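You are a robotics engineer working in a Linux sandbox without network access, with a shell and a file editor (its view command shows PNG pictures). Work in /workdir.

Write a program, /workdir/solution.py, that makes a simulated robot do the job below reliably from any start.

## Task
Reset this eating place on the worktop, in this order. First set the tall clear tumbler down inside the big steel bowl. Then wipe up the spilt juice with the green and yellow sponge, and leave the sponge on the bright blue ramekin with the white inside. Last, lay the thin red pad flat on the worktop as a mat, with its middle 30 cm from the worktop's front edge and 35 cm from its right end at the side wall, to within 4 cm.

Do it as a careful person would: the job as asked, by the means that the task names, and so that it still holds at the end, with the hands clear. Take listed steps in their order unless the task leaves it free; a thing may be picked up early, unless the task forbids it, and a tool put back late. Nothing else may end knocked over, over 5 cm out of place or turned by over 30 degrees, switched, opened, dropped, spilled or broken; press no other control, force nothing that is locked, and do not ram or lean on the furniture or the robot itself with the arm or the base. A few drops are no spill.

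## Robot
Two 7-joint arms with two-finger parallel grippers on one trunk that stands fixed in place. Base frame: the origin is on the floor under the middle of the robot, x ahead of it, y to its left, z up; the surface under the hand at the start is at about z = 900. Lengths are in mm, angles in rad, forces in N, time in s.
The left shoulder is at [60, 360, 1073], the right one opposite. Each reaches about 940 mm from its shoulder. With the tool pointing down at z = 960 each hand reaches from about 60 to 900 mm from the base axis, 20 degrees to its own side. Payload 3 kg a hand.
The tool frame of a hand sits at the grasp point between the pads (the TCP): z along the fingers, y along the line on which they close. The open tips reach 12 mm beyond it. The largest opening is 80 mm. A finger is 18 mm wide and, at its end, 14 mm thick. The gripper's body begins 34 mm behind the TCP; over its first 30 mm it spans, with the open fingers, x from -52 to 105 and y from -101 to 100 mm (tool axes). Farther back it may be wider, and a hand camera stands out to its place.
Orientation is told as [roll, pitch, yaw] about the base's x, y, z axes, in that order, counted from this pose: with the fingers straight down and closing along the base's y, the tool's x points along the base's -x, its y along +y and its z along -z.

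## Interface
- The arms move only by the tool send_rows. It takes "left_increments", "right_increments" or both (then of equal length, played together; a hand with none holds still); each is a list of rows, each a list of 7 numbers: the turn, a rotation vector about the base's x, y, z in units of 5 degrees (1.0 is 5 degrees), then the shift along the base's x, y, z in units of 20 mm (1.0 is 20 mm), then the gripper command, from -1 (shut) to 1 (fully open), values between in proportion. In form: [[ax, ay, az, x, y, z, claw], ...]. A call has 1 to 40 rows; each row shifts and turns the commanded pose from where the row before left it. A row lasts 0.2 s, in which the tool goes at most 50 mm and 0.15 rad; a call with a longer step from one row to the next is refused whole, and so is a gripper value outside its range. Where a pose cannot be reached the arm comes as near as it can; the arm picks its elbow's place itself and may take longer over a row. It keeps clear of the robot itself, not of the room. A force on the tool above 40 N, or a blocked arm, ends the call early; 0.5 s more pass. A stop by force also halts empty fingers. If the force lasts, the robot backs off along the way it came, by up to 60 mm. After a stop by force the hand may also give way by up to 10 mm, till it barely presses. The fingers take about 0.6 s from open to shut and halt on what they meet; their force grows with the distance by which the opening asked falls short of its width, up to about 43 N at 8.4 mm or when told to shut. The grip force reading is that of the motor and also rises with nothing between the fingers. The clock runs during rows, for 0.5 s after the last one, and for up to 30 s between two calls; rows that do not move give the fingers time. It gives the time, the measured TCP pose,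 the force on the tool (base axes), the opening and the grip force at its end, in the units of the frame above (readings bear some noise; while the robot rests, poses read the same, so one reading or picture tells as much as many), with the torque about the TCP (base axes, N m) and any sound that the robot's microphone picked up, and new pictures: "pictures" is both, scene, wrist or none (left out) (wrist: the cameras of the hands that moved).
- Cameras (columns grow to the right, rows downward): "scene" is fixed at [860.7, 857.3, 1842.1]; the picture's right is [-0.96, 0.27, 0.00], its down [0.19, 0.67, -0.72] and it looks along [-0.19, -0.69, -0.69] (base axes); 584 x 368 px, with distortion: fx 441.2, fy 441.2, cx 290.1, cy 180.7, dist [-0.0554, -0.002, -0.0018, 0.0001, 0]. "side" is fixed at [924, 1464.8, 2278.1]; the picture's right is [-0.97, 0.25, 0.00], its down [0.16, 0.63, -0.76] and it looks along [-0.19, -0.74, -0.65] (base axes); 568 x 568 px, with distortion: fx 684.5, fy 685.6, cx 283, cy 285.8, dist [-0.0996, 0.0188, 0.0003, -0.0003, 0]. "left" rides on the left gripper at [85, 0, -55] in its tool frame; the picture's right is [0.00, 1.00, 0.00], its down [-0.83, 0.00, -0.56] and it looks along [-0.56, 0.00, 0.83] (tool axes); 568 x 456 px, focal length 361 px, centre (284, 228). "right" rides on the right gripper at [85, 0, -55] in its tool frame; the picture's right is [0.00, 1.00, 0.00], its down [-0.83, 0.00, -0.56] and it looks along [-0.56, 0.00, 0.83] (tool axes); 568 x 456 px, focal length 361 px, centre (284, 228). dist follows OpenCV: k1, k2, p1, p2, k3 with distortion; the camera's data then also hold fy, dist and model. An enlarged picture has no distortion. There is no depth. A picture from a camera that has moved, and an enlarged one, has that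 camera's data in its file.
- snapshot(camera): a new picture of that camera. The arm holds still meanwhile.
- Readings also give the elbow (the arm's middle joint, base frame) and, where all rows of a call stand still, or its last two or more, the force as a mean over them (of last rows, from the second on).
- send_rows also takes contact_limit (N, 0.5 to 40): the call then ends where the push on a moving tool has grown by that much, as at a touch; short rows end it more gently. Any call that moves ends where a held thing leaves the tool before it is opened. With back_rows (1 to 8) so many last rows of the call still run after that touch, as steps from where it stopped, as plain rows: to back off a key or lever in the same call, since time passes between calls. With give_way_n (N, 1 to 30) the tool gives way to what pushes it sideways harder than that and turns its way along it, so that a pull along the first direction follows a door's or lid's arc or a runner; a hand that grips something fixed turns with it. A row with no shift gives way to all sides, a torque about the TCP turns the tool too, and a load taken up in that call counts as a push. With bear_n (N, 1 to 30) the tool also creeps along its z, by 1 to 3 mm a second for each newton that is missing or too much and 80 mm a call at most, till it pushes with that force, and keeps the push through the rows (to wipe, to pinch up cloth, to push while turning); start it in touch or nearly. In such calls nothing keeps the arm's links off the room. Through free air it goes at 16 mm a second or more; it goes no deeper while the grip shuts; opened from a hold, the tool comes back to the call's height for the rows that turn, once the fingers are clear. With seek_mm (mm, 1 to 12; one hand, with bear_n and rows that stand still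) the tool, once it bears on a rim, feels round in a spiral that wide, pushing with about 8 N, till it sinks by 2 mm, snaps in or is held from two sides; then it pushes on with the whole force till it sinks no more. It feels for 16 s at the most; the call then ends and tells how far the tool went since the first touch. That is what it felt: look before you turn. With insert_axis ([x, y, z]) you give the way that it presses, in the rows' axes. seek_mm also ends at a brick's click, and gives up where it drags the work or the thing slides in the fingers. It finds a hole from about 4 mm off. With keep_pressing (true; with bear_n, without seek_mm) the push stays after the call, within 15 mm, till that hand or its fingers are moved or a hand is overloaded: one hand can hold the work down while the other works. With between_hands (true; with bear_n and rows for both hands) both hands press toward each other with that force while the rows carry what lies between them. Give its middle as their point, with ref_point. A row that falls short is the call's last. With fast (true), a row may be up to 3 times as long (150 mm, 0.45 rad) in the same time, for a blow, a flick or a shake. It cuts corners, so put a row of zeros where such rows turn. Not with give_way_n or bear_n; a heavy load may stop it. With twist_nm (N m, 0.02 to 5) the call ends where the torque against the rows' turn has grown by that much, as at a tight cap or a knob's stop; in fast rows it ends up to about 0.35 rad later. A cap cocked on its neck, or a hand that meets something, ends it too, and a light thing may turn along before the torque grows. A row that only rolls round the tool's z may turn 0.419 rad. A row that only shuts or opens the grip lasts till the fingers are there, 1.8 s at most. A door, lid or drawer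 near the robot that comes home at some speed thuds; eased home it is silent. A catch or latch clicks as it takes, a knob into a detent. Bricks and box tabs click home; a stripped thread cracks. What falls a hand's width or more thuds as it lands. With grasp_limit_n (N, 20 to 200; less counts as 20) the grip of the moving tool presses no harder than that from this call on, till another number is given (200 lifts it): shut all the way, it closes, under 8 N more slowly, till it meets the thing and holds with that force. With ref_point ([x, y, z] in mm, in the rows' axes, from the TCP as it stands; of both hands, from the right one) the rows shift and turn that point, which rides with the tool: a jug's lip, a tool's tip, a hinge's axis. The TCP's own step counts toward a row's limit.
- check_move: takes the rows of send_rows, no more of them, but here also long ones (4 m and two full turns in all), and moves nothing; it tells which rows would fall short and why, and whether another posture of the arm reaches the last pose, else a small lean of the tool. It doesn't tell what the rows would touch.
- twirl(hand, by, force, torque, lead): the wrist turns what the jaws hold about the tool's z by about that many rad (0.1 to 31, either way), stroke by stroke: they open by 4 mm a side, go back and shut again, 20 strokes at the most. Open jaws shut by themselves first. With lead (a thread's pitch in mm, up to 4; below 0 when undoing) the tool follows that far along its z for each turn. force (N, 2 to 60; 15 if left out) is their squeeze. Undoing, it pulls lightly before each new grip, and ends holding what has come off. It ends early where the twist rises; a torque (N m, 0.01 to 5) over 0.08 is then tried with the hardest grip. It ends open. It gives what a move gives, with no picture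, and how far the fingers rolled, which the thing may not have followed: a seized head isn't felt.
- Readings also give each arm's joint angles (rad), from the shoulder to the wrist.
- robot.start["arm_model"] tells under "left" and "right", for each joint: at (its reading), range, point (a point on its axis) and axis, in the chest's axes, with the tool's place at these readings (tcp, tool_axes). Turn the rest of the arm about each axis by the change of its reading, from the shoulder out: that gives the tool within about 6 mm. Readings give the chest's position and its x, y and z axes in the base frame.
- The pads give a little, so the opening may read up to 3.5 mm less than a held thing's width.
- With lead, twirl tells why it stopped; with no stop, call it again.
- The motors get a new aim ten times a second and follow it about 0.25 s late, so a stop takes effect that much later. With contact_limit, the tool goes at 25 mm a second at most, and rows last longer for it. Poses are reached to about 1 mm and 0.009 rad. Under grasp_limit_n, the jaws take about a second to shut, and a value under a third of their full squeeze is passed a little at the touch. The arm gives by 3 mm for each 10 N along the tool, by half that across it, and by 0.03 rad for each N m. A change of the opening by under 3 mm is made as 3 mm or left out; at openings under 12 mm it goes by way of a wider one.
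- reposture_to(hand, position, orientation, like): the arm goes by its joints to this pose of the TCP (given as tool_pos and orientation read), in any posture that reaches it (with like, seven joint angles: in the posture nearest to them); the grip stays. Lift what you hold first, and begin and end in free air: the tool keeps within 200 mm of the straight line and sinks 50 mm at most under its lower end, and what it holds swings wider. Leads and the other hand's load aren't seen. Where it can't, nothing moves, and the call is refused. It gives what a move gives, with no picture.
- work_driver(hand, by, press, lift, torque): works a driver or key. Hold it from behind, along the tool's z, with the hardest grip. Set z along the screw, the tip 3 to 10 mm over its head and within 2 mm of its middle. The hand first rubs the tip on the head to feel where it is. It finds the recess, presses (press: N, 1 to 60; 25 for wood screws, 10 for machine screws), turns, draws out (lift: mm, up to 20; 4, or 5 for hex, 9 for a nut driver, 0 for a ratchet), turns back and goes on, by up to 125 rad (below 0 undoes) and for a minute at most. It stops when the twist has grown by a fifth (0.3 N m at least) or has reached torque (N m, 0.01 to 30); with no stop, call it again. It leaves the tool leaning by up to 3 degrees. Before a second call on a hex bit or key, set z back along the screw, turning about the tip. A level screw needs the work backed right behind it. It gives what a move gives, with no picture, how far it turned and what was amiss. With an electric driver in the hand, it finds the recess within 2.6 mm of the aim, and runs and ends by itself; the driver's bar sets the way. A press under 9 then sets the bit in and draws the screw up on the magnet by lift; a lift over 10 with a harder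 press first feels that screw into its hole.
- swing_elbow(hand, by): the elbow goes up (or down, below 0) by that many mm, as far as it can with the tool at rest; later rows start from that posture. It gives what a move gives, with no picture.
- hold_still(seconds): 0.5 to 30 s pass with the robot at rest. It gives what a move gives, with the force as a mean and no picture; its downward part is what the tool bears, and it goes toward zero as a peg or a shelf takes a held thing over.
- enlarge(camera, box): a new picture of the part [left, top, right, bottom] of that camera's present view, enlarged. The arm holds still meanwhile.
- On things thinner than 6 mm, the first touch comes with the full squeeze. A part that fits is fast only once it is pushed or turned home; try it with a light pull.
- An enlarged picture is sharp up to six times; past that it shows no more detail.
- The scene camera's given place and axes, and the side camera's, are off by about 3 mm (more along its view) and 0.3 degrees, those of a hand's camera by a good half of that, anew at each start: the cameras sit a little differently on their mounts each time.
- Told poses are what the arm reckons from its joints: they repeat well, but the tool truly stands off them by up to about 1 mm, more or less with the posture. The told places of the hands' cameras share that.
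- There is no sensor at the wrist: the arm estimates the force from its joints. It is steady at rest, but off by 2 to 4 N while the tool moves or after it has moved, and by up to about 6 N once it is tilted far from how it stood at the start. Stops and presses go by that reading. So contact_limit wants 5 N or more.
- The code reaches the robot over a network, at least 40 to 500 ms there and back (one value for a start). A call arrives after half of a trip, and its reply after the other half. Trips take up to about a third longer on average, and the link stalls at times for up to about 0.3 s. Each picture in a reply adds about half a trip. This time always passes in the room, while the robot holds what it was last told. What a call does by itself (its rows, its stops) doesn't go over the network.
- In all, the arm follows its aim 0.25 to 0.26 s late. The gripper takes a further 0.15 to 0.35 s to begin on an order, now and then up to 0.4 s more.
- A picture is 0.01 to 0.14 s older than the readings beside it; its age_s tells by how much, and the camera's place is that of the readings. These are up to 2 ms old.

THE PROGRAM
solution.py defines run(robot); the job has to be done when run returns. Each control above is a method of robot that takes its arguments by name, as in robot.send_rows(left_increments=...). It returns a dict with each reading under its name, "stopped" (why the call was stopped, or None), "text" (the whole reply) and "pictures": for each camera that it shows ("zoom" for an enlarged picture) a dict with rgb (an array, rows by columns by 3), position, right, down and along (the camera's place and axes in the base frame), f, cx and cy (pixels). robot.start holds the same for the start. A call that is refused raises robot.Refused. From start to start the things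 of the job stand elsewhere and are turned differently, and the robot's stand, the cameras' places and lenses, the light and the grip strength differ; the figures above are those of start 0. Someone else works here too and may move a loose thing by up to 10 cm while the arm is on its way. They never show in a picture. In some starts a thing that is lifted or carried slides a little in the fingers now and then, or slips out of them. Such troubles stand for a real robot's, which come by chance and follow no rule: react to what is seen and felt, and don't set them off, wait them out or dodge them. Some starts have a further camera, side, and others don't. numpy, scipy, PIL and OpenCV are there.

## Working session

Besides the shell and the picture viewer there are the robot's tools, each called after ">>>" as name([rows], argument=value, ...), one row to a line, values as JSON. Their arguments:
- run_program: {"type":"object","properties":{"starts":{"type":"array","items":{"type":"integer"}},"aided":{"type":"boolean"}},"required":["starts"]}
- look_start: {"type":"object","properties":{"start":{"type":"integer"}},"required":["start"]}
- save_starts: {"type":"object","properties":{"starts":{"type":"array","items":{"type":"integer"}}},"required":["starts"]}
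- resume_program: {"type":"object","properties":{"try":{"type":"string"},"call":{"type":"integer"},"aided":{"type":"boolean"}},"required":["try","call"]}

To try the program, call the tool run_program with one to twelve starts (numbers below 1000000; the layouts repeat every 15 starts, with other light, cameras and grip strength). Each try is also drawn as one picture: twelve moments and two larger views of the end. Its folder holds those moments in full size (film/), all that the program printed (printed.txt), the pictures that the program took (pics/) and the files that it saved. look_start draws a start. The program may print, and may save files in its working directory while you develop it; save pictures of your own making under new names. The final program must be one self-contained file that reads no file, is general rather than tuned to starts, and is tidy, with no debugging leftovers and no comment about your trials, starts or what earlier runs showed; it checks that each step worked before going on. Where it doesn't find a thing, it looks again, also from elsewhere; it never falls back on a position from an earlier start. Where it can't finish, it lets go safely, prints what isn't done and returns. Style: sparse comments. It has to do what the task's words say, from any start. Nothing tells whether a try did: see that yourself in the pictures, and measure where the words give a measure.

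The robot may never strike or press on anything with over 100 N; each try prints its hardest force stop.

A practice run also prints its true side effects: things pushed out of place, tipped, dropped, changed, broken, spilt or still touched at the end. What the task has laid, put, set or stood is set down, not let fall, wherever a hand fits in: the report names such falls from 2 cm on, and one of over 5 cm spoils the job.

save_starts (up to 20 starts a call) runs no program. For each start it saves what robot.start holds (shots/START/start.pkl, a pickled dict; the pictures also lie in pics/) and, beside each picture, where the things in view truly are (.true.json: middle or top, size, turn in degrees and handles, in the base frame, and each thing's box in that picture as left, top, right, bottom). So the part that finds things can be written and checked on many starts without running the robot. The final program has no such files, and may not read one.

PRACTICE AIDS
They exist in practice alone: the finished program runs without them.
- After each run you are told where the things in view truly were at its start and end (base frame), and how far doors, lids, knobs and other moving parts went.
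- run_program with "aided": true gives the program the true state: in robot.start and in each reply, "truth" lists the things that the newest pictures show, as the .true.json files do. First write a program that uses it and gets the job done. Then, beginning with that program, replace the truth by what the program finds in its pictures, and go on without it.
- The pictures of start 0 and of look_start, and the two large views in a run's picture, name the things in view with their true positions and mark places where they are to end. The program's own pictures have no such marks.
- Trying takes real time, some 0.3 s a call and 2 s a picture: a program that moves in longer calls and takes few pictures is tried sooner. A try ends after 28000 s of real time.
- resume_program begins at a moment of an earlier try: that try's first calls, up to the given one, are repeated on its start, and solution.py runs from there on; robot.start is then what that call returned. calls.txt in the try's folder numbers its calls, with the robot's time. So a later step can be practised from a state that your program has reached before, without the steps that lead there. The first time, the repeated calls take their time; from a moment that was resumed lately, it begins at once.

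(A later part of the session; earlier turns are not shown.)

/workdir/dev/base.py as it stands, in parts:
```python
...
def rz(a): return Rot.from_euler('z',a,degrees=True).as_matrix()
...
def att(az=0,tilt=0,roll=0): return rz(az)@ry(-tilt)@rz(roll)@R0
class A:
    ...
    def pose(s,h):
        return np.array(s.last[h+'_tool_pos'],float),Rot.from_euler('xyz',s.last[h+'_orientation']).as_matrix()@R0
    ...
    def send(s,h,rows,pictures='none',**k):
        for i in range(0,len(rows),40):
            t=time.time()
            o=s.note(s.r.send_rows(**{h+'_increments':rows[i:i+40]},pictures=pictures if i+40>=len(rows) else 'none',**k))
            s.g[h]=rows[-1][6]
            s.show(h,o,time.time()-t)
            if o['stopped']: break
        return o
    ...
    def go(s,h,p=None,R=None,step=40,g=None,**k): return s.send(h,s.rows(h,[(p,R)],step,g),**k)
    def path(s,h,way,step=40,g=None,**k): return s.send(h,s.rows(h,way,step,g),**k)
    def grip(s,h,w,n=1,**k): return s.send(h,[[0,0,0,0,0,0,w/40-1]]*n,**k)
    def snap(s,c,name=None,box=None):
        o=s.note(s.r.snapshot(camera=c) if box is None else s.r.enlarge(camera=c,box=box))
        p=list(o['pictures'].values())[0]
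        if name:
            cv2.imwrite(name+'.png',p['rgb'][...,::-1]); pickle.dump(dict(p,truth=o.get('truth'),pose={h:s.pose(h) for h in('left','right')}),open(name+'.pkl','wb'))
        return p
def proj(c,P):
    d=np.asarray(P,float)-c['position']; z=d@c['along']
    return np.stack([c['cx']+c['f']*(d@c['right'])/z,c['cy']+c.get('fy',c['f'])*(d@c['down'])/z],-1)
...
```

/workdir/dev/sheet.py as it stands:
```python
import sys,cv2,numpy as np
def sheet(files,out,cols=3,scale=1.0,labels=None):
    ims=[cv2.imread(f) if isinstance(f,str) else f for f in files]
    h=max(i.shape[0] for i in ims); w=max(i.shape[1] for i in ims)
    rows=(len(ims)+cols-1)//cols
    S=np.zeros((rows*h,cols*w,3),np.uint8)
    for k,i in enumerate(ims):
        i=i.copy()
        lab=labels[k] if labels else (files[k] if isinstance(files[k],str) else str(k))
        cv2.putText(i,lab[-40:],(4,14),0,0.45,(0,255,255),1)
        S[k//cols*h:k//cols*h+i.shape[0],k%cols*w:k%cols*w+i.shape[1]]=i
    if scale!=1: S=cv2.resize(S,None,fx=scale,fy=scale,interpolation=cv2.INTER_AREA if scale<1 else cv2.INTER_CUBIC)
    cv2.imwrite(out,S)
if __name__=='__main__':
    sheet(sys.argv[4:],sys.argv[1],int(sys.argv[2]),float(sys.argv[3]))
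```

```bash
cd /workdir; ls runs runs/002_start0 runs/002_start0/*/; cut -c1-420 runs/002_start0/printed.txt | grep -v "^{'stopped'"; cat runs/002_start0/calls.txt
```

```text
runs:
002_start0

runs/002_start0:
calls.txt
film
film.png
pics
printed.txt
solution.py
v_back.pkl
v_back.png
v_front.pkl
v_front.png
v_side.pkl
v_side.png

runs/002_start0/film/:
00_0s.png
01_0s.png
02_7s.png
03_7s.png
04_14s.png
05_14s.png
06_21s.png
07_21s.png
08_27s.png
09_27s.png
10_28s.png
11_28s.png

runs/002_start0/pics/:
000_left.json
000_left.png
000_right.json
000_right.png
000_scene.json
000_scene.png
000_side.json
000_side.png
005_left.json
005_left.png
007_left.json
007_left.png
011_left.json
011_left.png
014_zoom.json
014_zoom.png
dict_keys(['stopped', 'text', 't', 'left_tool_pos', 'left_orientation', 'left_force', 'left_moment', 'left_gripper_width', 'left_finger_force', 'left_joint angles', 'left_elbow', 'right_tool_pos', 'right_orientation', 'right_force', 'right_moment', 'right_gripper_width', 'right_finger_force', 'right_joint angles', 'right_elbow', 'chest position', 'chest axes', 'truth', 'pictures', 'arm_model'])
t=1.5 (2.7s) right [499.5, -119.8, 1200.8] [-0.002, 0.0, -0.002] F [2.1, -1.2, -0.3] w 79.9 gf 0.0 q [0.175, -0.201, 0.295, 1.951, 0.058, 1.386, 0.454] el [70.0, -334.0, 1398.0]  {"right joints allow a turn about the tool's z of": [1.571, -4.189]}
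t: 1.5
left_tool_pos: [629.8, 218.0, 1226.9]
left_orientation: [0.0, 0.0, 0.0]
left_force: [0.6, -0.7, -0.3]
left_moment: [0.02, 0.03, -0.1]
left_gripper_width: 79.9
left_finger_force: 0.0
left_joint angles: [0.148, 0.089, 0.101, 1.557, -0.009, 1.496, 0.248]
left_elbow: [168.0, 336.2, 1380.1]
right_tool_pos: [499.5, -119.8, 1200.8]
right_orientation: [-0.002, 0.0, -0.002]
right_force: [2.1, -1.2, -0.3]
right_moment: [0.13, 0.4, 0.0]
right_gripper_width: 79.9
right_finger_force: 0.0
right_joint angles: [0.175, -0.201, 0.295, 1.951, 0.058, 1.386, 0.454]
right_elbow: [70.0, -334.0, 1398.0]
right joints allow a turn about the tool's z of: [1.571, -4.189]
chest position: [-0.2, -0.1, 1073.0]
chest axes: [[1.0, 0.0001, 0.0002], [-0.0001, 1.0, 0.0002], [-0.0002, -0.0002, 1.0]]
dict_keys(['stopped', 'text', 't', 'left_tool_pos', 'left_orientation', 'left_force', 'left_moment', 'left_gripper_width', 'left_finger_force', 'left_joint angles', 'left_elbow', 'right_tool_pos', 'right_orientation', 'right_force', 'right_moment', 'right_gripper_width', 'right_finger_force', 'right_joint angles', 'right_elbow', "right joints allow a turn about the tool's z of", 'chest position', 'chest axes', 'truth
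t=3.3 (2.5s) left [479.9, 230.9, 1298.7] [0.0, -0.002, 0.0] F [-0.7, -0.3, -0.7] w 79.9 gf 0.0 q [0.161, -0.34, 0.108, 1.845, 0.037, 1.635, 0.265] el [30.8, 355.9, 1398.0]  {"left joints allow a turn about the tool's z of": [4.014, -1.92]}
t=6.8 (3.3s) left [479.9, 199.6, 1301.4] [0.003, -0.693, -1.581] F [0.4, 1.6, -3.0] w 79.9 gf 0.1 q [0.548, -0.461, -0.351, 2.059, 0.531, 1.382, -1.426] el [14.0, 421.1, 1389.9]  {"left joints allow a turn about the tool's z of": [3.316, -3.665]}
t=10.5 (4.6s) right [500.2, -120.2, 1199.7] [0.0, 0.003, -1.574] F [1.9, -2.1, 0.1] w 79.9 gf 0.0 q [0.04, -0.213, 0.412, 1.955, 0.089, 1.381, 2.002] el [66.1, -327.1, 1398.1]  {"right joints allow a turn about the tool's z of": [0.0, -5.76]}
t=14.3 (4.6s) right [500.1, -120.4, 1200.1] [0.0, -0.002, 0.006] F [0.8, -1.4, -0.2] w 79.9 gf 0.0 q [0.182, -0.202, 0.288, 1.955, 0.058, 1.379, 0.447] el [68.9, -335.1, 1397.9]  {"right joints allow a turn about the tool's z of": [1.571, -4.189]}
t=17.7 (4.8s) right [500.4, -120.0, 1199.9] [0.004, -0.001, 1.571] F [2.4, -1.4, -0.4] w 79.9 gf 0.0 q [0.311, -0.192, 0.171, 1.951, 0.037, 1.384, -1.101] el [74.0, -341.1, 1399.1]  {"right joints allow a turn about the tool's z of": [3.142, -2.618]}
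t=21.4 (4.5s) right [500.1, -120.2, 1200.1] [-0.004, 0.001, -0.005] F [1.6, 0.0, 0.4] w 79.9 gf 0.0 q [0.185, -0.199, 0.284, 1.951, 0.054, 1.386, 0.459] el [71.0, -334.1, 1397.8]  {"right joints allow a turn about the tool's z of": [1.571, -4.189]}
3.26 times; it has an f, cx and cy of its own dict_keys(['stopped', 'text', '3.26 times; it has an f, cx and cy of its own', 'truth', 'pictures']) {'position': array([ 415.2, -119.7, 1255.5]), 'right': array([ 0.0014,  1.    , -0.0022]), 'down': array([8.276e-01, 1.000e-04, 5.614e-01]), 'along': array([ 0.5614, -0.0027, -0.8276]), 'f': 1175.5, 'cx': 785.6, 'cy': -234.5, 'age_s': 0.025, 'rgb': (456, 568, 3)}
t=25.2 (3.2s) left [450.1, 299.9, 1299.6] [-0.002, -0.007, 0.005] F [-0.8, 2.1, -0.7] w 79.9 gf 0.0 q [0.065, -0.475, 0.063, 1.96, 0.03, 1.646, 0.127] el [-10.9, 359.0, 1391.9]  {"left joints allow a turn about the tool's z of": [5.236, -2.094]}
t=27.0 (2.4s) right [600.5, -250.1, 1200.4] [-0.002, 0.003, 0.0] F [1.2, 0.4, -0.2] w 79.9 gf 0.1 q [0.065, -0.033, 0.134, 1.775, 0.003, 1.405, 0.197] el [129.9, -344.0, 1391.8]  {"right joints allow a turn about the tool's z of": [1.745, -3.84]}
0 30
right hand would fall short: row 20, 21, 22, 23, 24, 25, 26, 27, 28, 29, 30 (row 20: the arm is stretched; short by 11.0 mm and 0.0 rad; no clear posture reaches the last pose from here)
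30 30
right hand would fall short: row 25, 26, 27, 28, 29, 30 (row 25: the arm is stretched; short by 7.0 mm and 0.0 rad; no clear posture reaches the last pose from here)
45 30
right hand would fall short: row 27, 28, 29, 30 (row 27: the arm is stretched; short by 15.0 mm and 0.0 rad; no clear posture reaches the last pose from here)
1 1.5 s send_rows
2 3.3 s send_rows
3 6.8 s send_rows
4 7.0 s snapshot
5 10.5 s send_rows
6 10.7 s snapshot
7 14.3 s send_rows
8 17.7 s send_rows
9 17.9 s snapshot
10 21.4 s send_rows
11 21.7 s enlarge
12 25.2 s send_rows
13 27.0 s send_rows
14 27.3 s check_move
15 27.6 s check_move
16 27.9 s check_move
```

```bash
cd /workdir; python3 dev/sheet.py dev/a.png 2 1.5 runs/002_start0/v_{side,front,back}.png runs/002_start0/pics/014_zoom.png
```

```text
(no output)
```

View /workdir/dev/a.png

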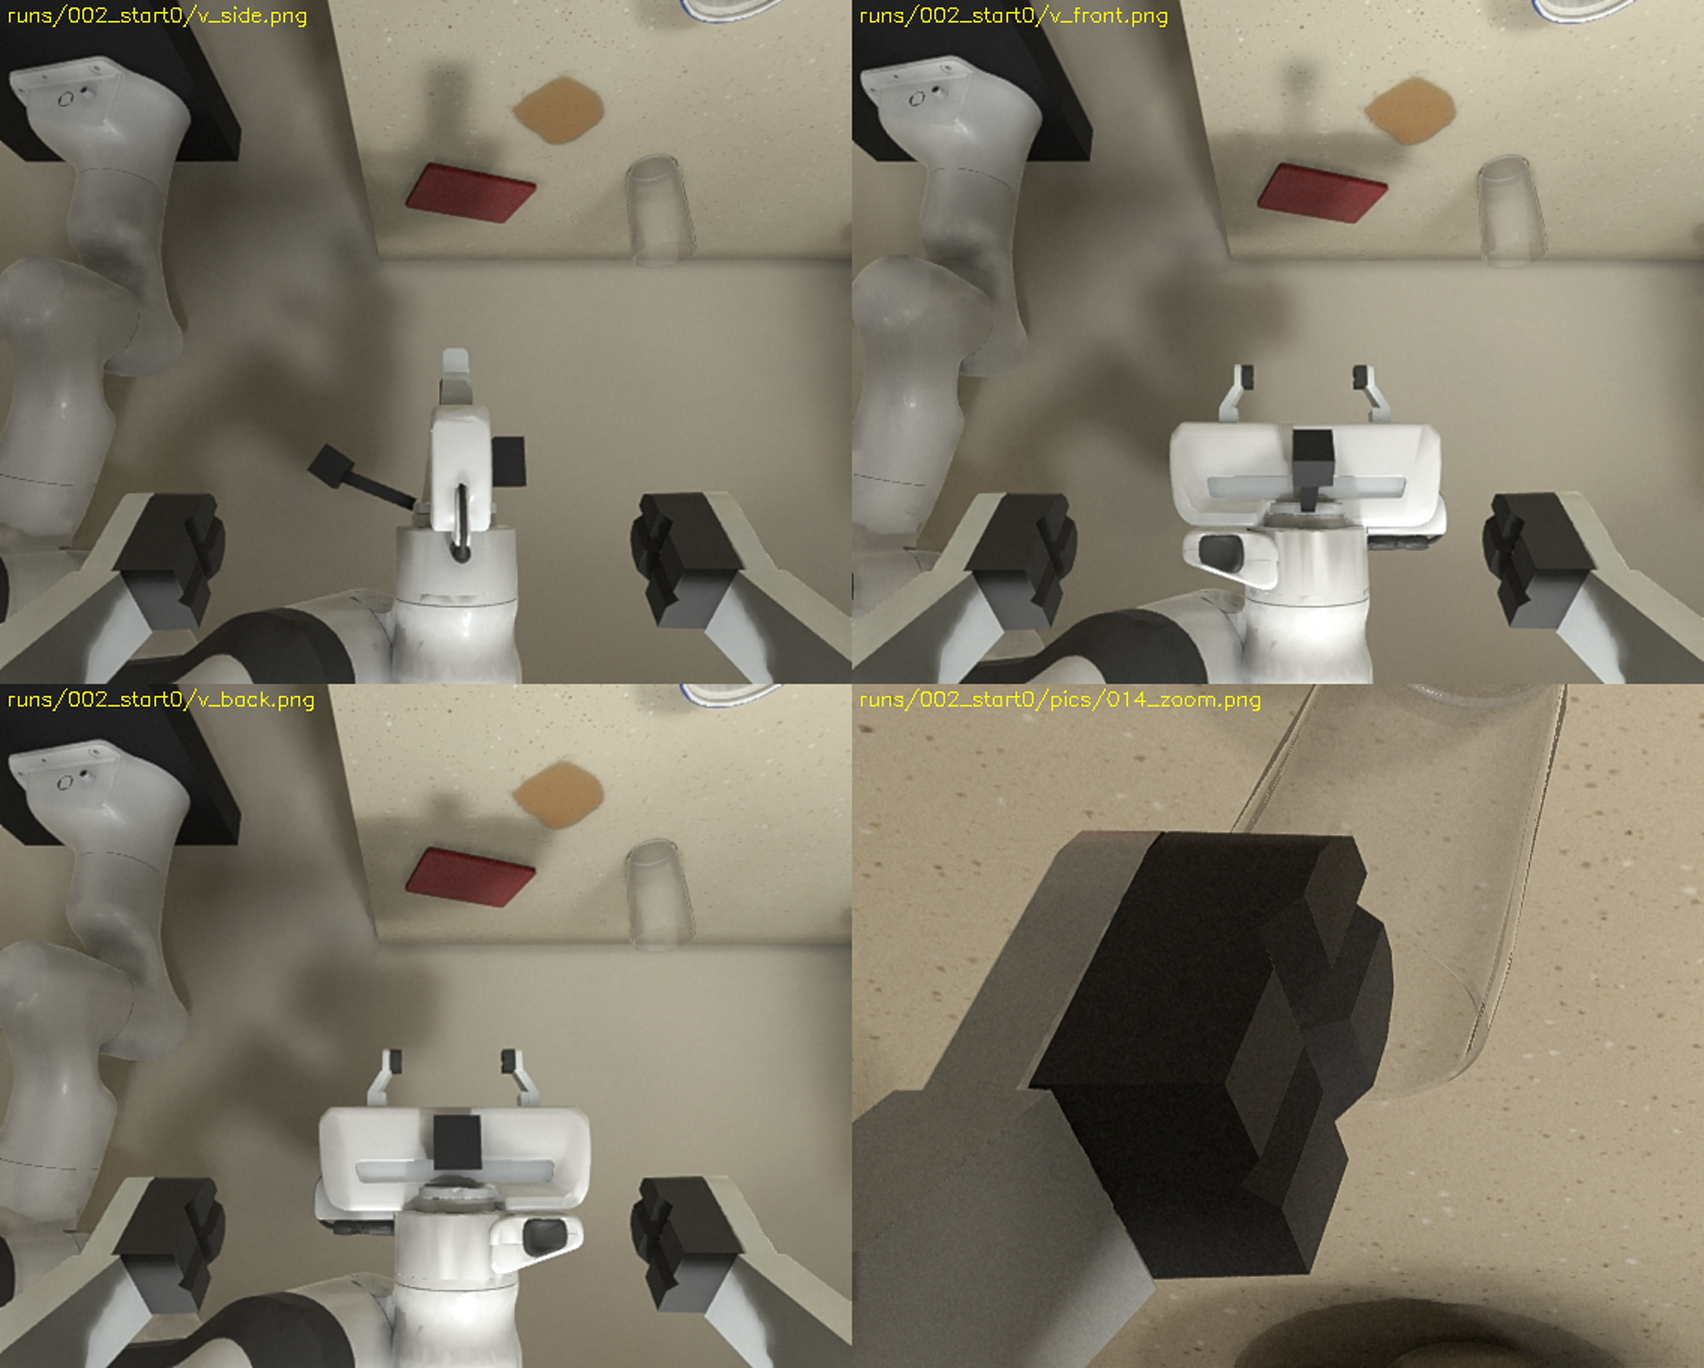

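View /workdir/runs/002_start0/film.png

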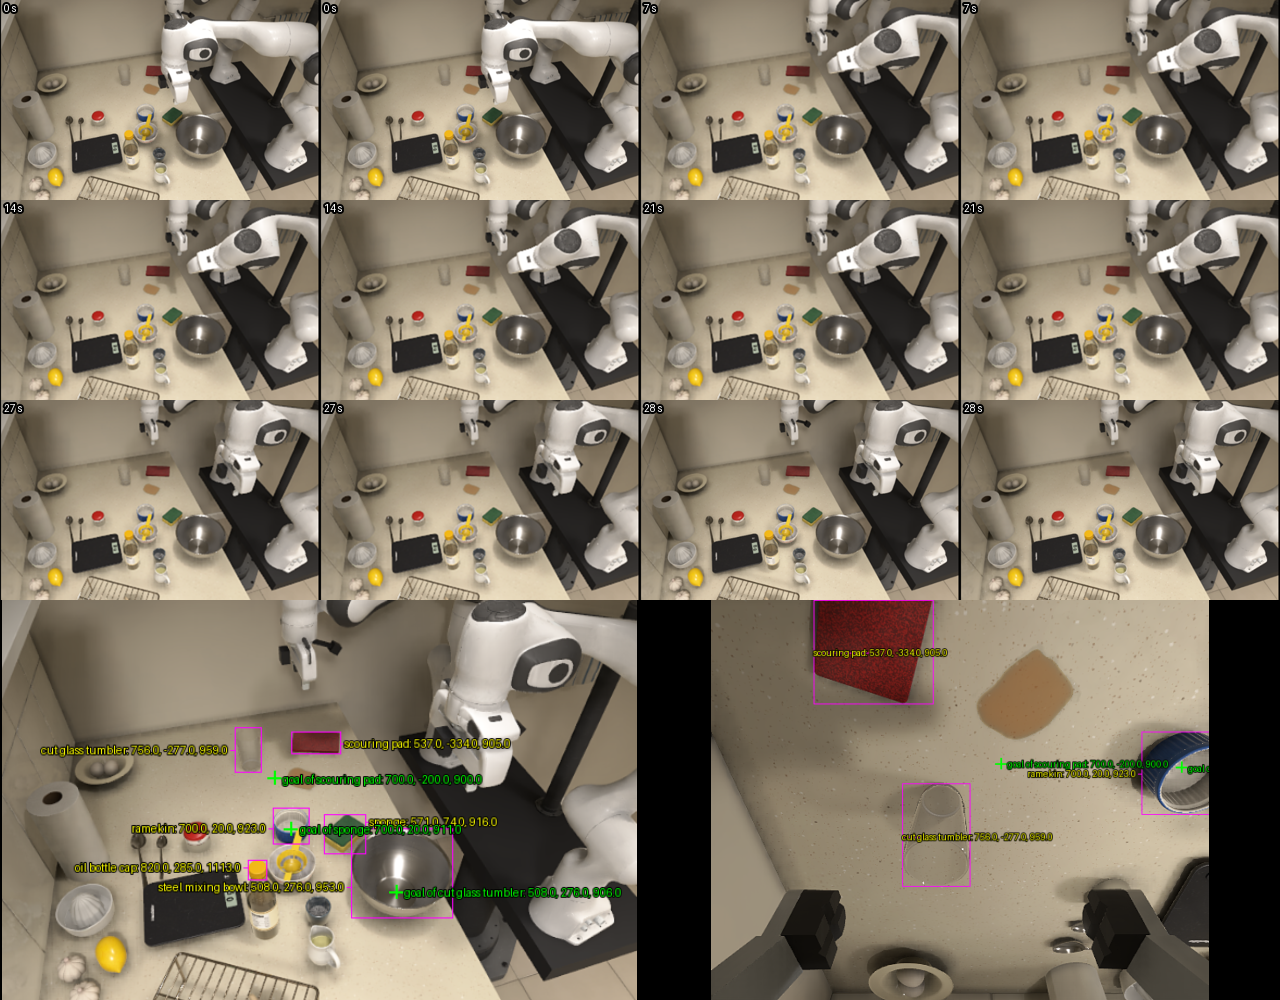

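```bash
cd /workdir; python3 - <<'E'
import pickle,numpy as np,cv2,sys
sys.path.insert(0,'dev')
from base import *
out=[]
for n,ax in(('v_side',0),('v_front',1)):
    c=pickle.load(open(f'runs/002_start0/{n}.pkl','rb')); p,R=c['pose']['right']
    a=np.arange(-130,130,.3333); z=np.arange(-240,30,.3333)
    A_,Z=np.meshgrid(a,z)
    P=p+A_[...,None]*R[:,ax]+Z[...,None]*R[:,2]
    uv=proj(c,P).astype(np.float32)
    im=cv2.remap(c['rgb'][...,::-1],uv[...,0],uv[...,1],cv2.INTER_CUBIC).copy()
    for v in range(-120,130,20):
        cv2.line(im,(int((v+130)*3),0),(int((v+130)*3),900),(0,200,0),1); cv2.putText(im,str(v),(int((v+130)*3),12),0,.4,(0,0,255))
    for v in range(-240,30,20):
        cv2.line(im,(0,int((v+240)*3)),(900,int((v+240)*3)),(0,200,0),1); cv2.putText(im,str(v),(0,int((v+240)*3)),0,.4,(0,0,255))
    out.append(im)
cv2.imwrite('dev/a.png',np.hstack(out))
S=np.array([60,-360,1073])
for tilt,row,short in((0,20,11),(30,25,7),(45,27,15)):
    p=np.array([700,-250,1000])+(row-12)/18*np.array([350,50,0]); R=att(8,tilt,0)
    w=p-207*R[:,2]; d=w-S; d2=d-R[:,2]*(d@R[:,2]); w=w-88*d2/np.linalg.norm(d2)
    print(tilt,p,np.linalg.norm(w-S)-short)
E
```

```text
0 [ 855.55555556 -227.77777778 1000.        ] 719.8576544940067
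30 [ 952.77777778 -213.88888889 1000.        ] 720.6371741578483
45 [ 991.66666667 -208.33333333 1000.        ] 720.4412516876354
```

View /workdir/dev/a.png

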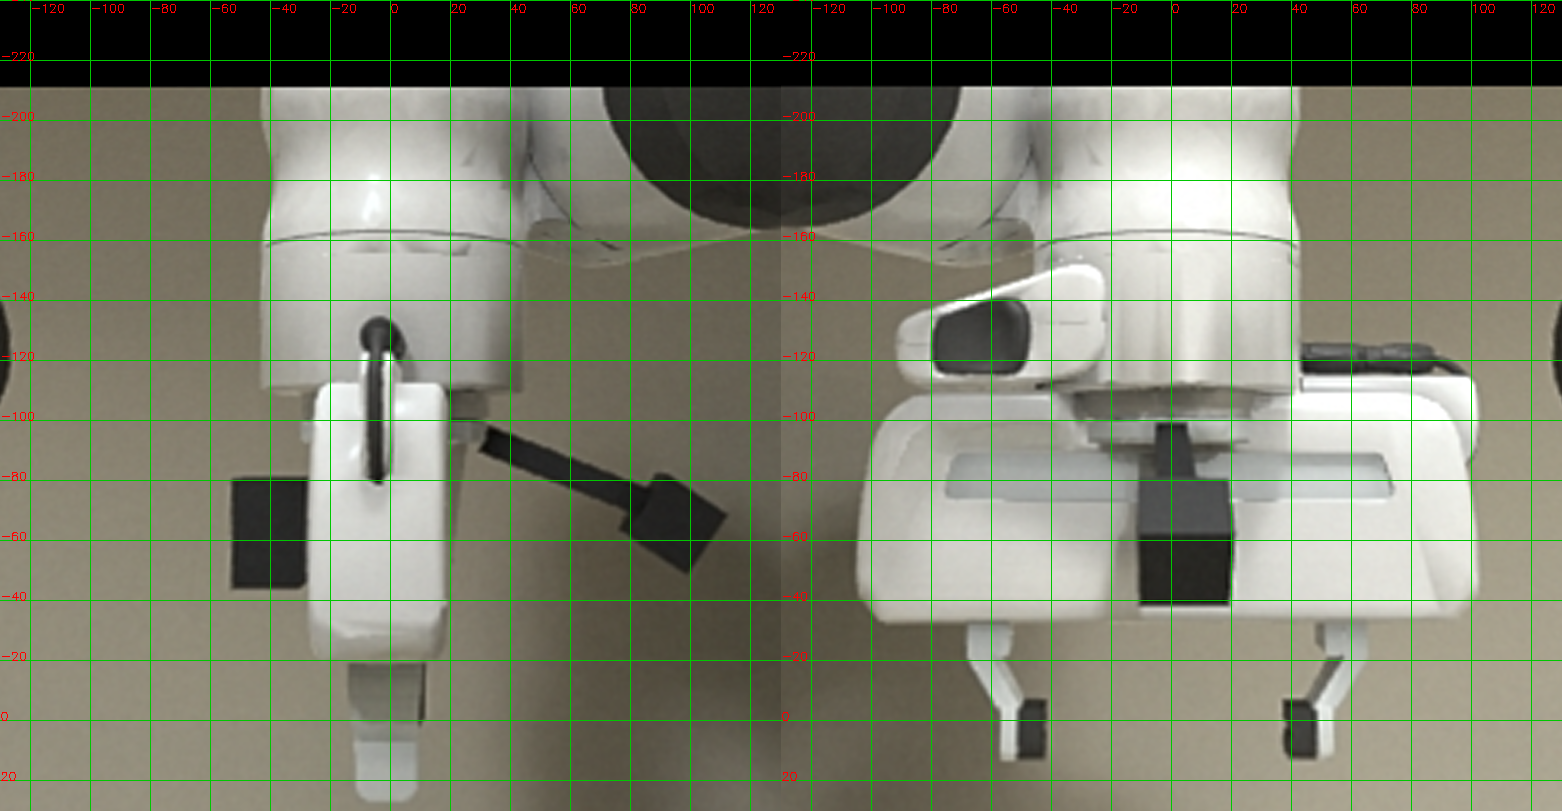

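```bash
cd /workdir; cat > dev/e2.py <<'E'
def run(robot):
    a=A(robot); T=a.truth
    c=a.snap('right','s0')
    pad=T['scouring pad']; P=np.array(pad['centre']); yaw=pad['yaw']-180
    a.go('left',[450,250,1250],att(0,0,0))
    a.go('right',[P[0],P[1],940],att(yaw))
    a.go('right',[P[0],P[1],905],step=5,contact_limit=8)
    a.snap('right','p1'); print(T['scouring pad'])
    a.send('right',[[0,0,0,0,0,0,1]]*4,bear_n=10)
    a.grip('right',0,n=4)
    a.snap('right','p2'); print(T['scouring pad'])
    p,R=a.pose('right')
    a.go('right',p+[0,0,30],step=10)
    a.snap('right','p3'); print(T['scouring pad'])
    a.grip('right',60)
    a.go('right',[P[0],P[1],905],step=5,contact_limit=6)
    p,R=a.pose('right')
    a.go('right',p+[0,-50,0],step=8,bear_n=8)
    a.snap('right','p4'); print(T['scouring pad'])
    p,R=a.pose('right')
    a.go('right',p+[0,0,0],rz(25)@R,step=8,bear_n=8)
    a.snap('right','p5'); print(T['scouring pad'])
    p,R=a.pose('right')
    a.go('right',p+[0,0,150],g=1)
    # sponge
    sp=T['sponge']; S=np.array(sp['centre']); C=np.array(sp['corners']); e=[C[1]-C[0],C[2]-C[1]]; e=max(e,key=lambda v:np.linalg.norm(v[:2])); yaw=(np.degrees(np.arctan2(e[1],e[0]))+90)%180-90
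    print(yaw)
    a.go('right',[S[0],S[1],1050],att(yaw))
    a.snap('right','s1')
    a.go('right',[S[0],S[1],945])
    a.go('right',[S[0],S[1],922],step=6,contact_limit=8)
    a.snap('right','s2')
    for w in(55,50,45,40): a.grip('right',w,n=2)
    a.snap('right','s3'); print(T['sponge'])
    a.go('right',[S[0],S[1],1000],step=20)
    a.snap('right','s4'); print(T['sponge'])
    a.go('right',[540,-170,1000],att(0))
    a.snap('right','s5')
    a.go('right',[540,-170,935])
    a.go('right',[540,-170,910],step=3,contact_limit=5)
    a.snap('right','s6'); print(T['sponge'])
    p,R=a.pose('right')
    a.go('right',p+[130,0,0],step=10,bear_n=6)
    a.snap('right','s7'); print(T['sponge'])
    a.go('right',[560,-170,1080])
    a.snap('right','s8'); print(T['sponge'])
E
cat dev/base.py dev/e2.py > solution.py
```

```text
(no output)
```

>>> run_program(starts=[0], aided=true)

```text
start 0: the program ran to its end; ended at 53 s after 38 calls; force stops 0; side effects: sponge is still touched; picture: runs/003_start0/film.png
truly, at the start (base frame, mm): cut glass tumbler middle [756.0, -277.0, 959.0], turned 153.0 degrees; steel mixing bowl middle [508.0, 276.0, 953.0], turned -77.0 degrees; sponge middle [571.0, 74.0, 916.0]; ramekin middle [700.0, 20.0, 923.0], turned -90.0 degrees; scouring pad middle [537.0, -334.0, 905.0], turned 161.0 degrees; right end of the worktop top [965.0, -320.0, 900.0], turned -90.0 degrees; oil bottle cap middle [820.0, 285.0, 1113.0], turned -80.0 degrees; yellow egg separator middle [720.0, 138.0, 944.0], turned -115.0 degrees; oil bottle middle [820.0, 285.0, 1009.0], turned -80.0 degrees; clean floral bowl middle [730.0, 160.0, 928.0], turned -90.0 degrees; salt pot middle [700.0, 285.0, 920.0], turned -90.0 degrees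; lemon juice jug middle [715.0, 395.0, 940.0], turned 110.0 degrees; kitchen scale tare button middle [884.0, 135.0, 919.0], slid to -0.0 (shut 0.0, open 2.0)
truly, at the end (base frame, mm): cut glass tumbler middle [756.0, -277.0, 959.0], turned 153.0 degrees; steel mixing bowl middle [508.0, 276.0, 953.0], turned -77.0 degrees; sponge middle [561.0, -170.0, 1072.0]; ramekin middle [700.0, 20.0, 923.0], turned -90.0 degrees; scouring pad middle [542.0, -369.0, 905.0], turned 176.0 degrees; right end of the worktop top [965.0, -320.0, 900.0], turned -90.0 degrees; yellow egg separator middle [720.0, 138.0, 944.0], turned -115.0 degrees; oil bottle cap middle [820.0, 285.0, 1113.0], turned -80.0 degrees; clean floral bowl middle [730.0, 160.0, 928.0], turned -90.0 degrees; salt pot middle [700.0, 285.0, 920.0], turned -90.0 degrees; lemon juice jug middle [715.0, 395.0, 940.0], turned 110.0 degrees; dial middle [940.0, 0.0, 948.0], turned to 0.0 degrees (shut 0.0, open 355.0); kitchen timer middle [940.0, 0.0, 917.0], turned -110.0 degrees
truly, parts that move: kitchen scale tare button slides from 0 (shut) to 2 (open) mm: -0 at the start, -0 to -0 on the way, -0 at the end; dial turns from 0 (shut) to 355 (open) degrees: 0 at the start, 0 to 0 on the way, 0 at the end
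s) right [571.3, 73.9, 999.4] [0.0, 0.003, 0.576] F [0.0, -1.5, 0.6] w 41.0 gf 6.8 q [0.391, 0.464, 0.37, 1.646, -0.185, 1.072, 0.237] el [243.1, -251.9, 1321.1]  {"right joints allow a turn about the tool's z of": [1.92, -4.189]}
{'name': 'sponge', 'centre': [572.0, 74.0, 994.0], 'corners': [[625.0, 71.0, 981.0], [591.0, 123.0, 981.0], [519.0, 77.0, 981.0], [552.0, 25.0, 981.0]], 'top_z': 1010.0}
t=42.5 (7.4s) right [539.0, -170.1, 1000.5] [0.002, -0.004, 0.004] F [2.2, -1.2, 0.7] w 41.0 gf 6.9 q [0.159, -0.012, 0.218, 2.278, 0.005, 0.873, 0.37] el [133.1, -330.1, 1390.0]  {"right joints allow a turn about the tool's z of": [1.571, -4.014]}
t=44.1 (3.5s) right [540.4, -170.1, 934.9] [0.0, 0.002, 0.004] F [1.0, -1.5, 0.7] w 41.0 gf 7.0 q [0.161, 0.11, 0.215, 2.321, -0.033, 0.716, 0.398] el [170.2, -324.1, 1378.0]  {"right joints allow a turn about the tool's z of": [1.571, -4.014]}
t=46.4 (7.7s) right [541.1, -169.4, 920.4] [0.0, 0.002, 0.002] F [1.7, -1.0, 1.5] w 41.0 gf 7.2 q [0.164, 0.14, 0.213, 2.327, -0.045, 0.681, 0.407] el [178.9, -323.1, 1374.8] stopped in row 8 (right hand): the force on the tool changed by as much as was asked; the commanded pose now lies on the row's line, as far along as the tool got {"right joints allow a turn about the tool's z of": [1.571, -4.712], 'stopped in row 8 (right hand)': "the force on the tool changed by as much as was asked; the commanded pose now lies on the row's line, as far along as the tool got"}
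{'name': 'sponge', 'centre': [541.0, -170.0, 916.0], 'corners': [[584.0, -201.0, 929.0], [585.0, -139.0, 929.0], [499.0, -139.0, 929.0], [498.0, -200.0, 929.0]], 'top_z': 933.0}
t=50.2 (12.1s) right [670.0, -169.8, 918.5] [0.0, 0.003, 0.004] F [-2.7, -0.7, 6.1] w 41.0 gf 6.9 q [0.15, 0.454, 0.164, 1.855, -0.096, 0.841, 0.36] el [267.0, -314.9, 1321.1]  {"right joints allow a turn about the tool's z of": [2.269, -4.538]}
{'name': 'sponge', 'centre': [670.0, -170.0, 916.0], 'corners': [[713.0, -201.0, 929.0], [713.0, -139.0, 929.0], [626.0, -140.0, 904.0], [626.0, -200.0, 904.0]], 'top_z': 933.0}
t=52.4 (6.0s) right [560.1, -169.9, 1077.4] [0.002, 0.0, 0.002] F [1.3, -2.1, 0.6] w 41.0 gf 6.7 q [0.152, -0.044, 0.208, 2.101, 0.01, 1.082, 0.353] el [124.1, -333.0, 1392.0]  {"right joints allow a turn about the tool's z of": [1.571, -4.014]}
{'name': 'sponge', 'centre': [561.0, -170.0, 1072.0], 'corners': [[604.0, -201.0, 1084.0], [605.0, -139.0, 1085.0], [518.0, -139.0, 1060.0], [518.0, -201.0, 1060.0]], 'top_z': 1089.0}
```

```bash
cd /workdir; sed -e 's/{"right joints.*//' runs/003_start0/printed.txt | cut -c1-330 | head -32; python3 dev/sheet.py dev/a.png 3 1 runs/003_start0/{p2,p4,s1,s2,s3,s4,s5,s7,s8}.png
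```

```text
t=2.9 (3.0s) left [451.2, 249.6, 1250.7] [0.0, 0.0, 0.0] F [-0.5, 1.2, 1.0] w 79.9 gf 0.0 q [0.154, -0.469, 0.093, 2.082, 0.042, 1.527, 0.234] el [-9.9, 363.0, 1392.1]  {"left joints allow a turn about the tool's z of": [5.061, -2.967]}
t=5.2 (2.8s) right [536.9, -334.5, 939.3] [-0.002, 0.0, -0.328] F [1.5, -2.0, 0.6] w 79.9 gf 0.1 q [-0.014, -0.003, 0.068, 2.454, -0.003, 0.693, 0.384] el [141.0, -356.0, 1389.2]  
t=7.3 (3.2s) right [537.1, -333.8, 919.6] [0.0, -0.002, -0.335] F [0.1, -1.8, 3.7] w 79.9 gf 0.1 q [-0.012, 0.038, 0.066, 2.464, -0.005, 0.639, 0.394] el [154.0, -356.0, 1386.1] stopped in row 7 (right hand): the force on the tool changed by as much as was asked; the commanded pose now lies on the row's line, as far along as the
{'name': 'scouring pad', 'centre': [537.0, -334.0, 904.0], 'size': [150.0, 100.0, 9.0], 'yaw': 161.0, 'tilt': 0, 'foot_top_z': [899.0, 908.0]}
t=9.3 (2.9s) right [537.6, -333.8, 918.2] [0.0, -0.002, -0.335] F [-0.6, -1.9, 8.8] w 79.9 gf 0.1 q [-0.012, 0.044, 0.066, 2.464, -0.005, 0.634, 0.394] el [156.0, -356.0, 1385.0]  
t=12.1 (4.5s) right [537.6, -333.6, 918.0] [0.0, 0.0, -0.335] F [-0.9, -0.6, 9.3] w 0.0 gf 33.0 q [-0.012, 0.044, 0.068, 2.464, -0.005, 0.634, 0.393] el [156.0, -356.0, 1385.0]  
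{'name': 'scouring pad', 'centre': [539.0, -334.0, 903.0], 'size': [150.0, 100.0, 9.0], 'yaw': 161.0, 'tilt': 0, 'foot_top_z': [898.0, 907.0]}
t=13.9 (2.3s) right [537.5, -334.1, 944.4] [0.0, 0.0, -0.335] F [1.1, -1.7, -0.2] w 0.0 gf 33.2 q [-0.012, -0.014, 0.066, 2.45, 0.0, 0.705, 0.389] el [137.9, -355.1, 1389.8]  
{'name': 'scouring pad', 'centre': [539.0, -334.0, 904.0], 'size': [150.0, 100.0, 9.0], 'yaw': 161.0, 'tilt': 0, 'foot_top_z': [900.0, 909.0]}
t=15.9 (1.9s) right [537.5, -334.0, 944.3] [0.0, 0.0, -0.335] F [1.1, -1.6, -0.2] w 60.5 gf 0.0 q [-0.012, -0.014, 0.066, 2.45, 0.0, 0.705, 0.389] el [137.9, -355.1, 1389.8]  
t=18.1 (2.2s) right [536.9, -333.8, 920.4] [0.0, 0.0, -0.335] F [1.0, -1.7, 0.2] w 60.5 gf 0.0 q [-0.012, 0.037, 0.066, 2.464, -0.005, 0.642, 0.394] el [153.9, -356.1, 1386.0] stopped in row 7 (right hand): the force on the tool changed by as much as was asked; the commanded pose now lies on the row's line, as far along as the t
t=20.3 (2.9s) right [536.9, -383.6, 917.7] [0.0, 0.0, -0.335] F [1.0, 2.2, 9.2] w 60.5 gf 0.0 q [-0.066, 0.042, 0.016, 2.466, 0.0, 0.634, 0.286] el [156.1, -365.0, 1385.1]  
{'name': 'scouring pad', 'centre': [544.0, -370.0, 903.0], 'size': [150.0, 100.0, 9.0], 'yaw': 162.0, 'tilt': 0, 'foot_top_z': [898.0, 907.0]}
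t=22.3 (2.6s) right [536.6, -384.1, 917.9] [0.0, -0.002, 0.097] F [0.8, -0.7, 9.5] w 60.5 gf 0.0 q [-0.079, 0.042, 0.028, 2.468, 0.0, 0.632, -0.148] el [155.0, -365.1, 1385.0]  
{'name': 'scouring pad', 'centre': [543.0, -369.0, 903.0], 'size': [150.0, 100.0, 9.0], 'yaw': 176.0, 'tilt': 0, 'foot_top_z': [898.0, 907.0]}
t=24.4 (2.9s) right [536.4, -383.3, 1064.1] [0.002, 0.0, 0.106] F [1.8, -0.9, -0.2] w 79.9 gf 0.1 q [-0.075, -0.201, 0.024, 2.314, 0.007, 1.028, -0.161] el [77.9, -359.0, 1399.0]  
33.15792388467224
t=27.6 (4.3s) right [571.4, 74.1, 1050.1] [-0.002, 0.007, 0.576] F [1.5, -2.8, 1.2] w 79.9 gf 0.1 q [0.384, 0.424, 0.387, 1.573, -0.169, 1.185, 0.229] el [234.0, -255.8, 1329.1]  
t=29.3 (2.3s) right [571.6, 73.3, 945.7] [0.0, 0.003, 0.576] F [1.5, -1.4, 1.1] w 79.9 gf 0.1 q [0.396, 0.529, 0.356, 1.693, -0.216, 0.963, 0.257] el [257.0, -246.0, 1306.9]  
t=31.1 (4.5s) right [570.3, 74.3, 921.2] [0.0, 0.005, 0.576] F [0.7, -1.4, 0.7] w 79.9 gf 0.0 q [0.405, 0.56, 0.347, 1.707, -0.229, 0.918, 0.267] el [264.3, -242.0, 1299.0]  
t=33.2 (4.4s) right [570.5, 74.3, 921.6] [0.0, 0.003, 0.576] F [0.7, -1.5, 1.0] w 55.7 gf 3.8 q [0.403, 0.56, 0.347, 1.707, -0.229, 0.918, 0.267] el [263.9, -242.1, 1300.0]  
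t=34.5 (3.5s) right [570.5, 74.3, 921.7] [0.0, 0.003, 0.576] F [0.5, -1.3, 1.3] w 49.9 gf 5.3 q [0.403, 0.56, 0.347, 1.707, -0.229, 0.918, 0.267] el [263.9, -242.1, 1300.0] stopped in row 2 (right hand): the held thing left the tool; the commanded pose is now the measured one 
t=36.1 (4.5s) right [570.6, 74.1, 921.8] [0.0, 0.003, 0.576] F [0.8, -1.2, 1.1] w 45.4 gf 5.9 q [0.403, 0.56, 0.347, 1.707, -0.229, 0.92, 0.267] el [263.9, -242.1, 1300.0]  
t=37.6 (5.7s) right [570.7, 74.0, 921.9] [0.0, 0.003, 0.576] F [0.9, -1.4, 1.2] w 41.0 gf 7.0 q [0.403, 0.559, 0.347, 1.707, -0.229, 0.92, 0.267] el [263.9, -242.1, 1300.0]  
{'name': 'sponge', 'centre': [571.0, 74.0, 917.0], 'corners': [[624.0, 72.0, 904.0], [591.0, 123.0, 904.0], [518.0, 76.0, 904.0], [551.0, 25.0, 904.0]], 'top_z': 933.0}
t=39.6 (5.5s) right [571.3, 73.9, 999.4] [0.0, 0.003, 0.576] F [0.0, -1.5, 0.6] w 41.0 gf 6.8 q [0.391, 0.464, 0.37, 1.646, -0.185, 1.072, 0.237] el [243.1, -251.9, 1321.1]  
{'name': 'sponge', 'centre': [572.0, 74.0, 994.0], 'corners': [[625.0, 71.0, 981.0], [591.0, 123.0, 981.0], [519.0, 77.0, 981.0], [552.0, 25.0, 981.0]], 'top_z': 1010.0}
t=42.5 (7.4s) right [539.0, -170.1, 1000.5] [0.002, -0.004, 0.004] F [2.2, -1.2, 0.7] w 41.0 gf 6.9 q [0.159, -0.012, 0.218, 2.278, 0.005, 0.873, 0.37] el [133.1, -330.1, 1390.0]  
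t=44.1 (3.5s) right [540.4, -170.1, 934.9] [0.0, 0.002, 0.004] F [1.0, -1.5, 0.7] w 41.0 gf 7.0 q [0.161, 0.11, 0.215, 2.321, -0.033, 0.716, 0.398] el [170.2, -324.1, 1378.0]  
t=46.4 (7.7s) right [541.1, -169.4, 920.4] [0.0, 0.002, 0.002] F [1.7, -1.0, 1.5] w 41.0 gf 7.2 q [0.164, 0.14, 0.213, 2.327, -0.045, 0.681, 0.407] el [178.9, -323.1, 1374.8] stopped in row 8 (right hand): the force on the tool changed by as much as was asked; the commanded pose now lies on the row's line, as far along as the to
{'name': 'sponge', 'centre': [541.0, -170.0, 916.0], 'corners': [[584.0, -201.0, 929.0], [585.0, -139.0, 929.0], [499.0, -139.0, 929.0], [498.0, -200.0, 929.0]], 'top_z': 933.0}
t=50.2 (12.1s) right [670.0, -169.8, 918.5] [0.0, 0.003, 0.004] F [-2.7, -0.7, 6.1] w 41.0 gf 6.9 q [0.15, 0.454, 0.164, 1.855, -0.096, 0.841, 0.36] el [267.0, -314.9, 1321.1]  
```

View /workdir/dev/a.png

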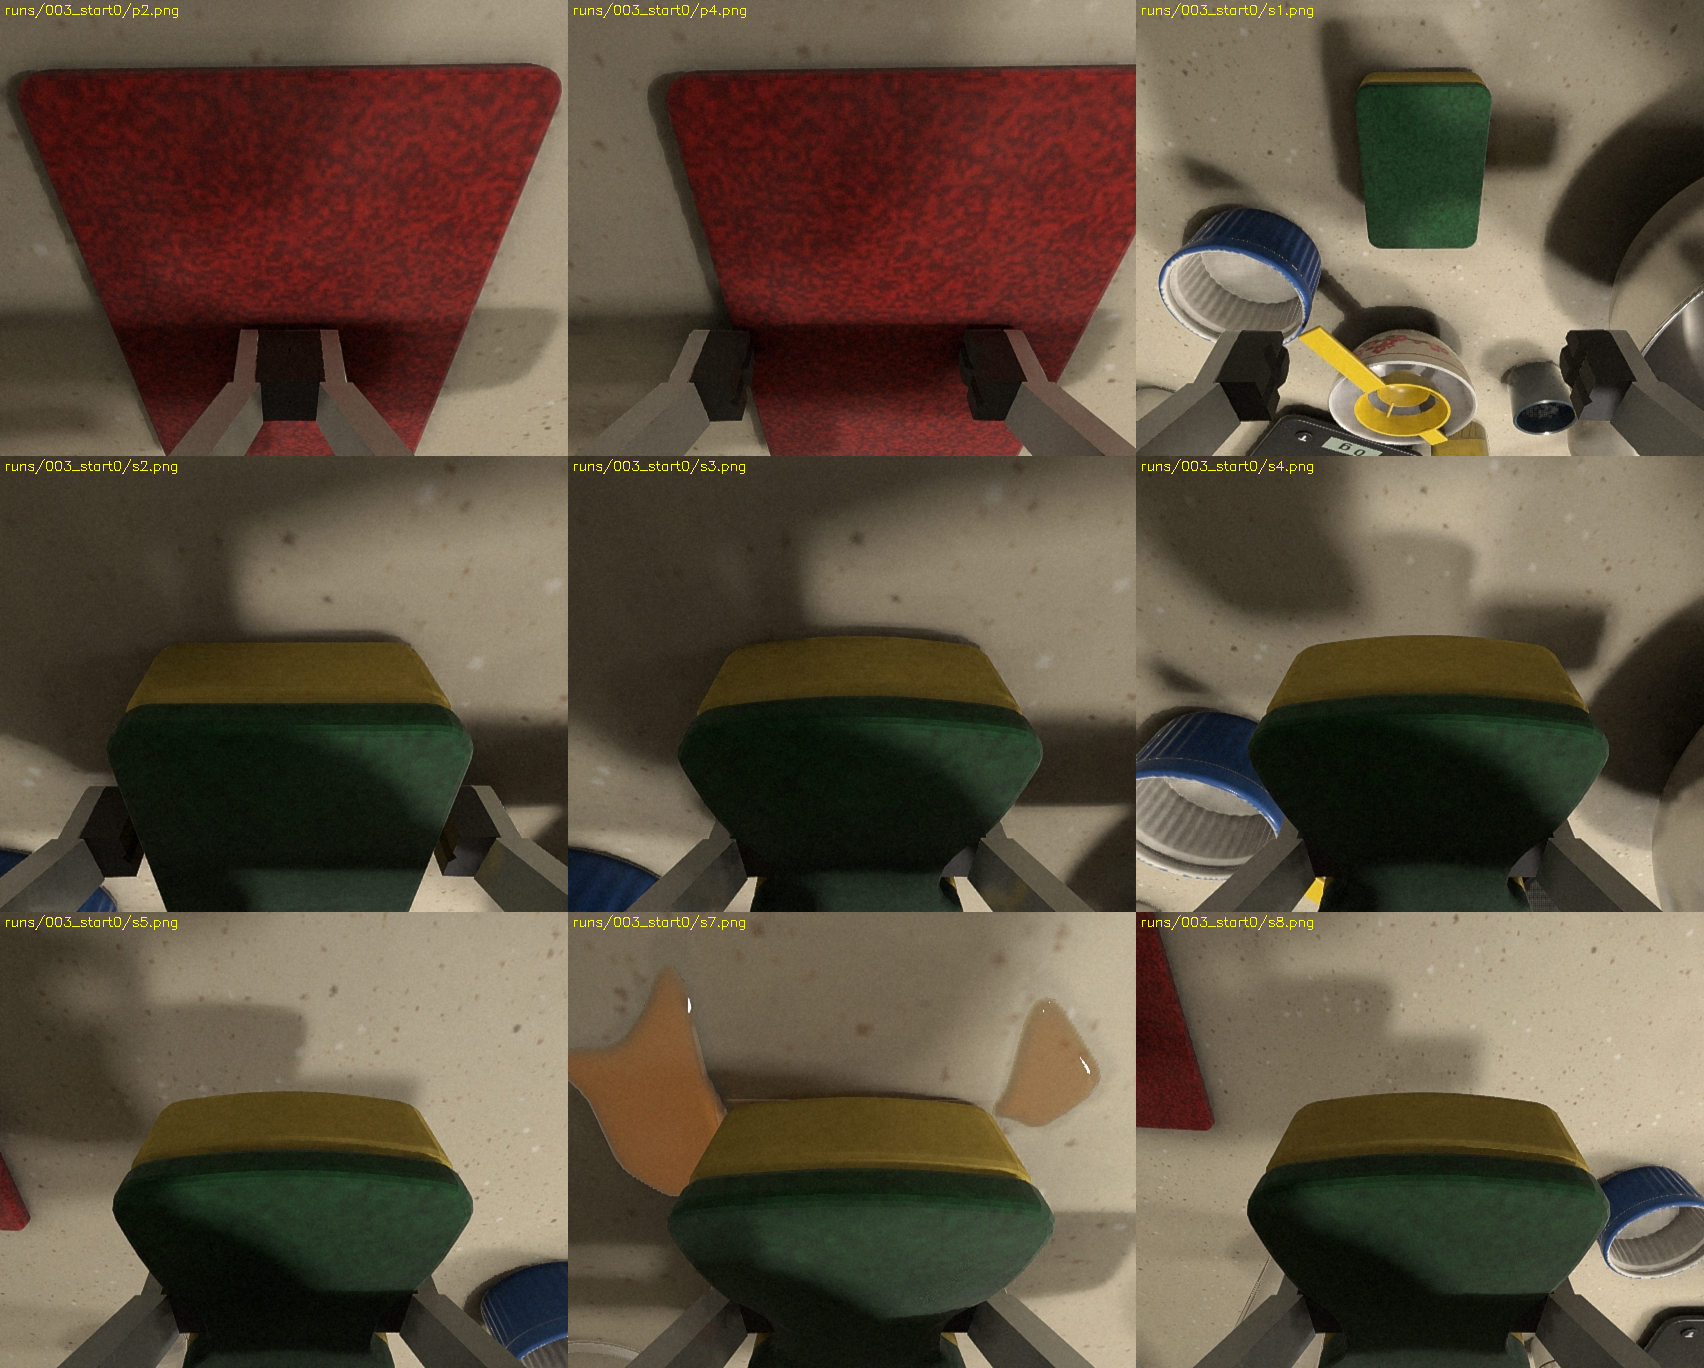

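```bash
cd /workdir; cat > dev/data.py <<'E'
import pickle,json,glob,os,numpy as np
def start(s):
    d=pickle.load(open(f'/workdir/shots/{s}/start.pkl','rb')); T={}
    for f in glob.glob(f'/workdir/shots/{s}/pics/*.true.json'):
        for t in json.load(open(f))['things']: T[t['name']]=t
    top=T['right end of the worktop']['top']; T['edge']=top[0]-565; T['wall']=top[1]-230
    return d,T
def starts(): return sorted(int(x) for x in os.listdir('/workdir/shots'))
E
python3 - <<'E'
import sys; sys.path.insert(0,'dev')
from base import *; from data import *; from sheet import sheet
ims=[]
for s in(0,2,3,5,9,11):
    d,T=start(s); c=d['pictures']['right']; im=c['rgb'].astype(np.float32)
    u,v=proj(c,T['cut glass tumbler']['centre']).astype(int)
    L=np.log(cv2.GaussianBlur(im,(0,0),0.7)+4)
    for ch,k in((None,0),(L.mean(2),500),(cv2.GaussianBlur(L[...,2]-L[...,0],(0,0),1),1200)):
        if ch is None: w=c['rgb'][v-70:v+70,u-70:u+70,::-1]
        else:
            w=ch[v-70:v+70,u-70:u+70]; w=np.clip(128+k*(w-np.median(w)),0,255).astype(np.uint8); w=np.dstack([w]*3)
        ims.append(cv2.resize(w,None,fx=2,fy=2,interpolation=cv2.INTER_CUBIC))
sheet(ims,'dev/a.png',6)
ims=[]
for s in(0,2,3,5,9,11):
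    d,T=start(s); c=d['pictures']['right']; im=c['rgb'].astype(np.float32)
    X,Y=np.meshgrid(np.arange(1150,300,-2.),np.arange(150,-750,-2.),indexing='ij')
    uv=proj(c,np.dstack([X,Y,X*0+900])).astype(np.float32)
    w=cv2.remap(c['rgb'][...,::-1],uv[...,0],uv[...,1],cv2.INTER_LINEAR).copy()
    cv2.circle(w,(int((150-T['wall'])/2),int((1150-T['edge'])/2)),4,(0,255,0),1)
    ims.append(w)
sheet(ims,'dev/b.png',3,1.2)
E
```

```text
(no output)
```

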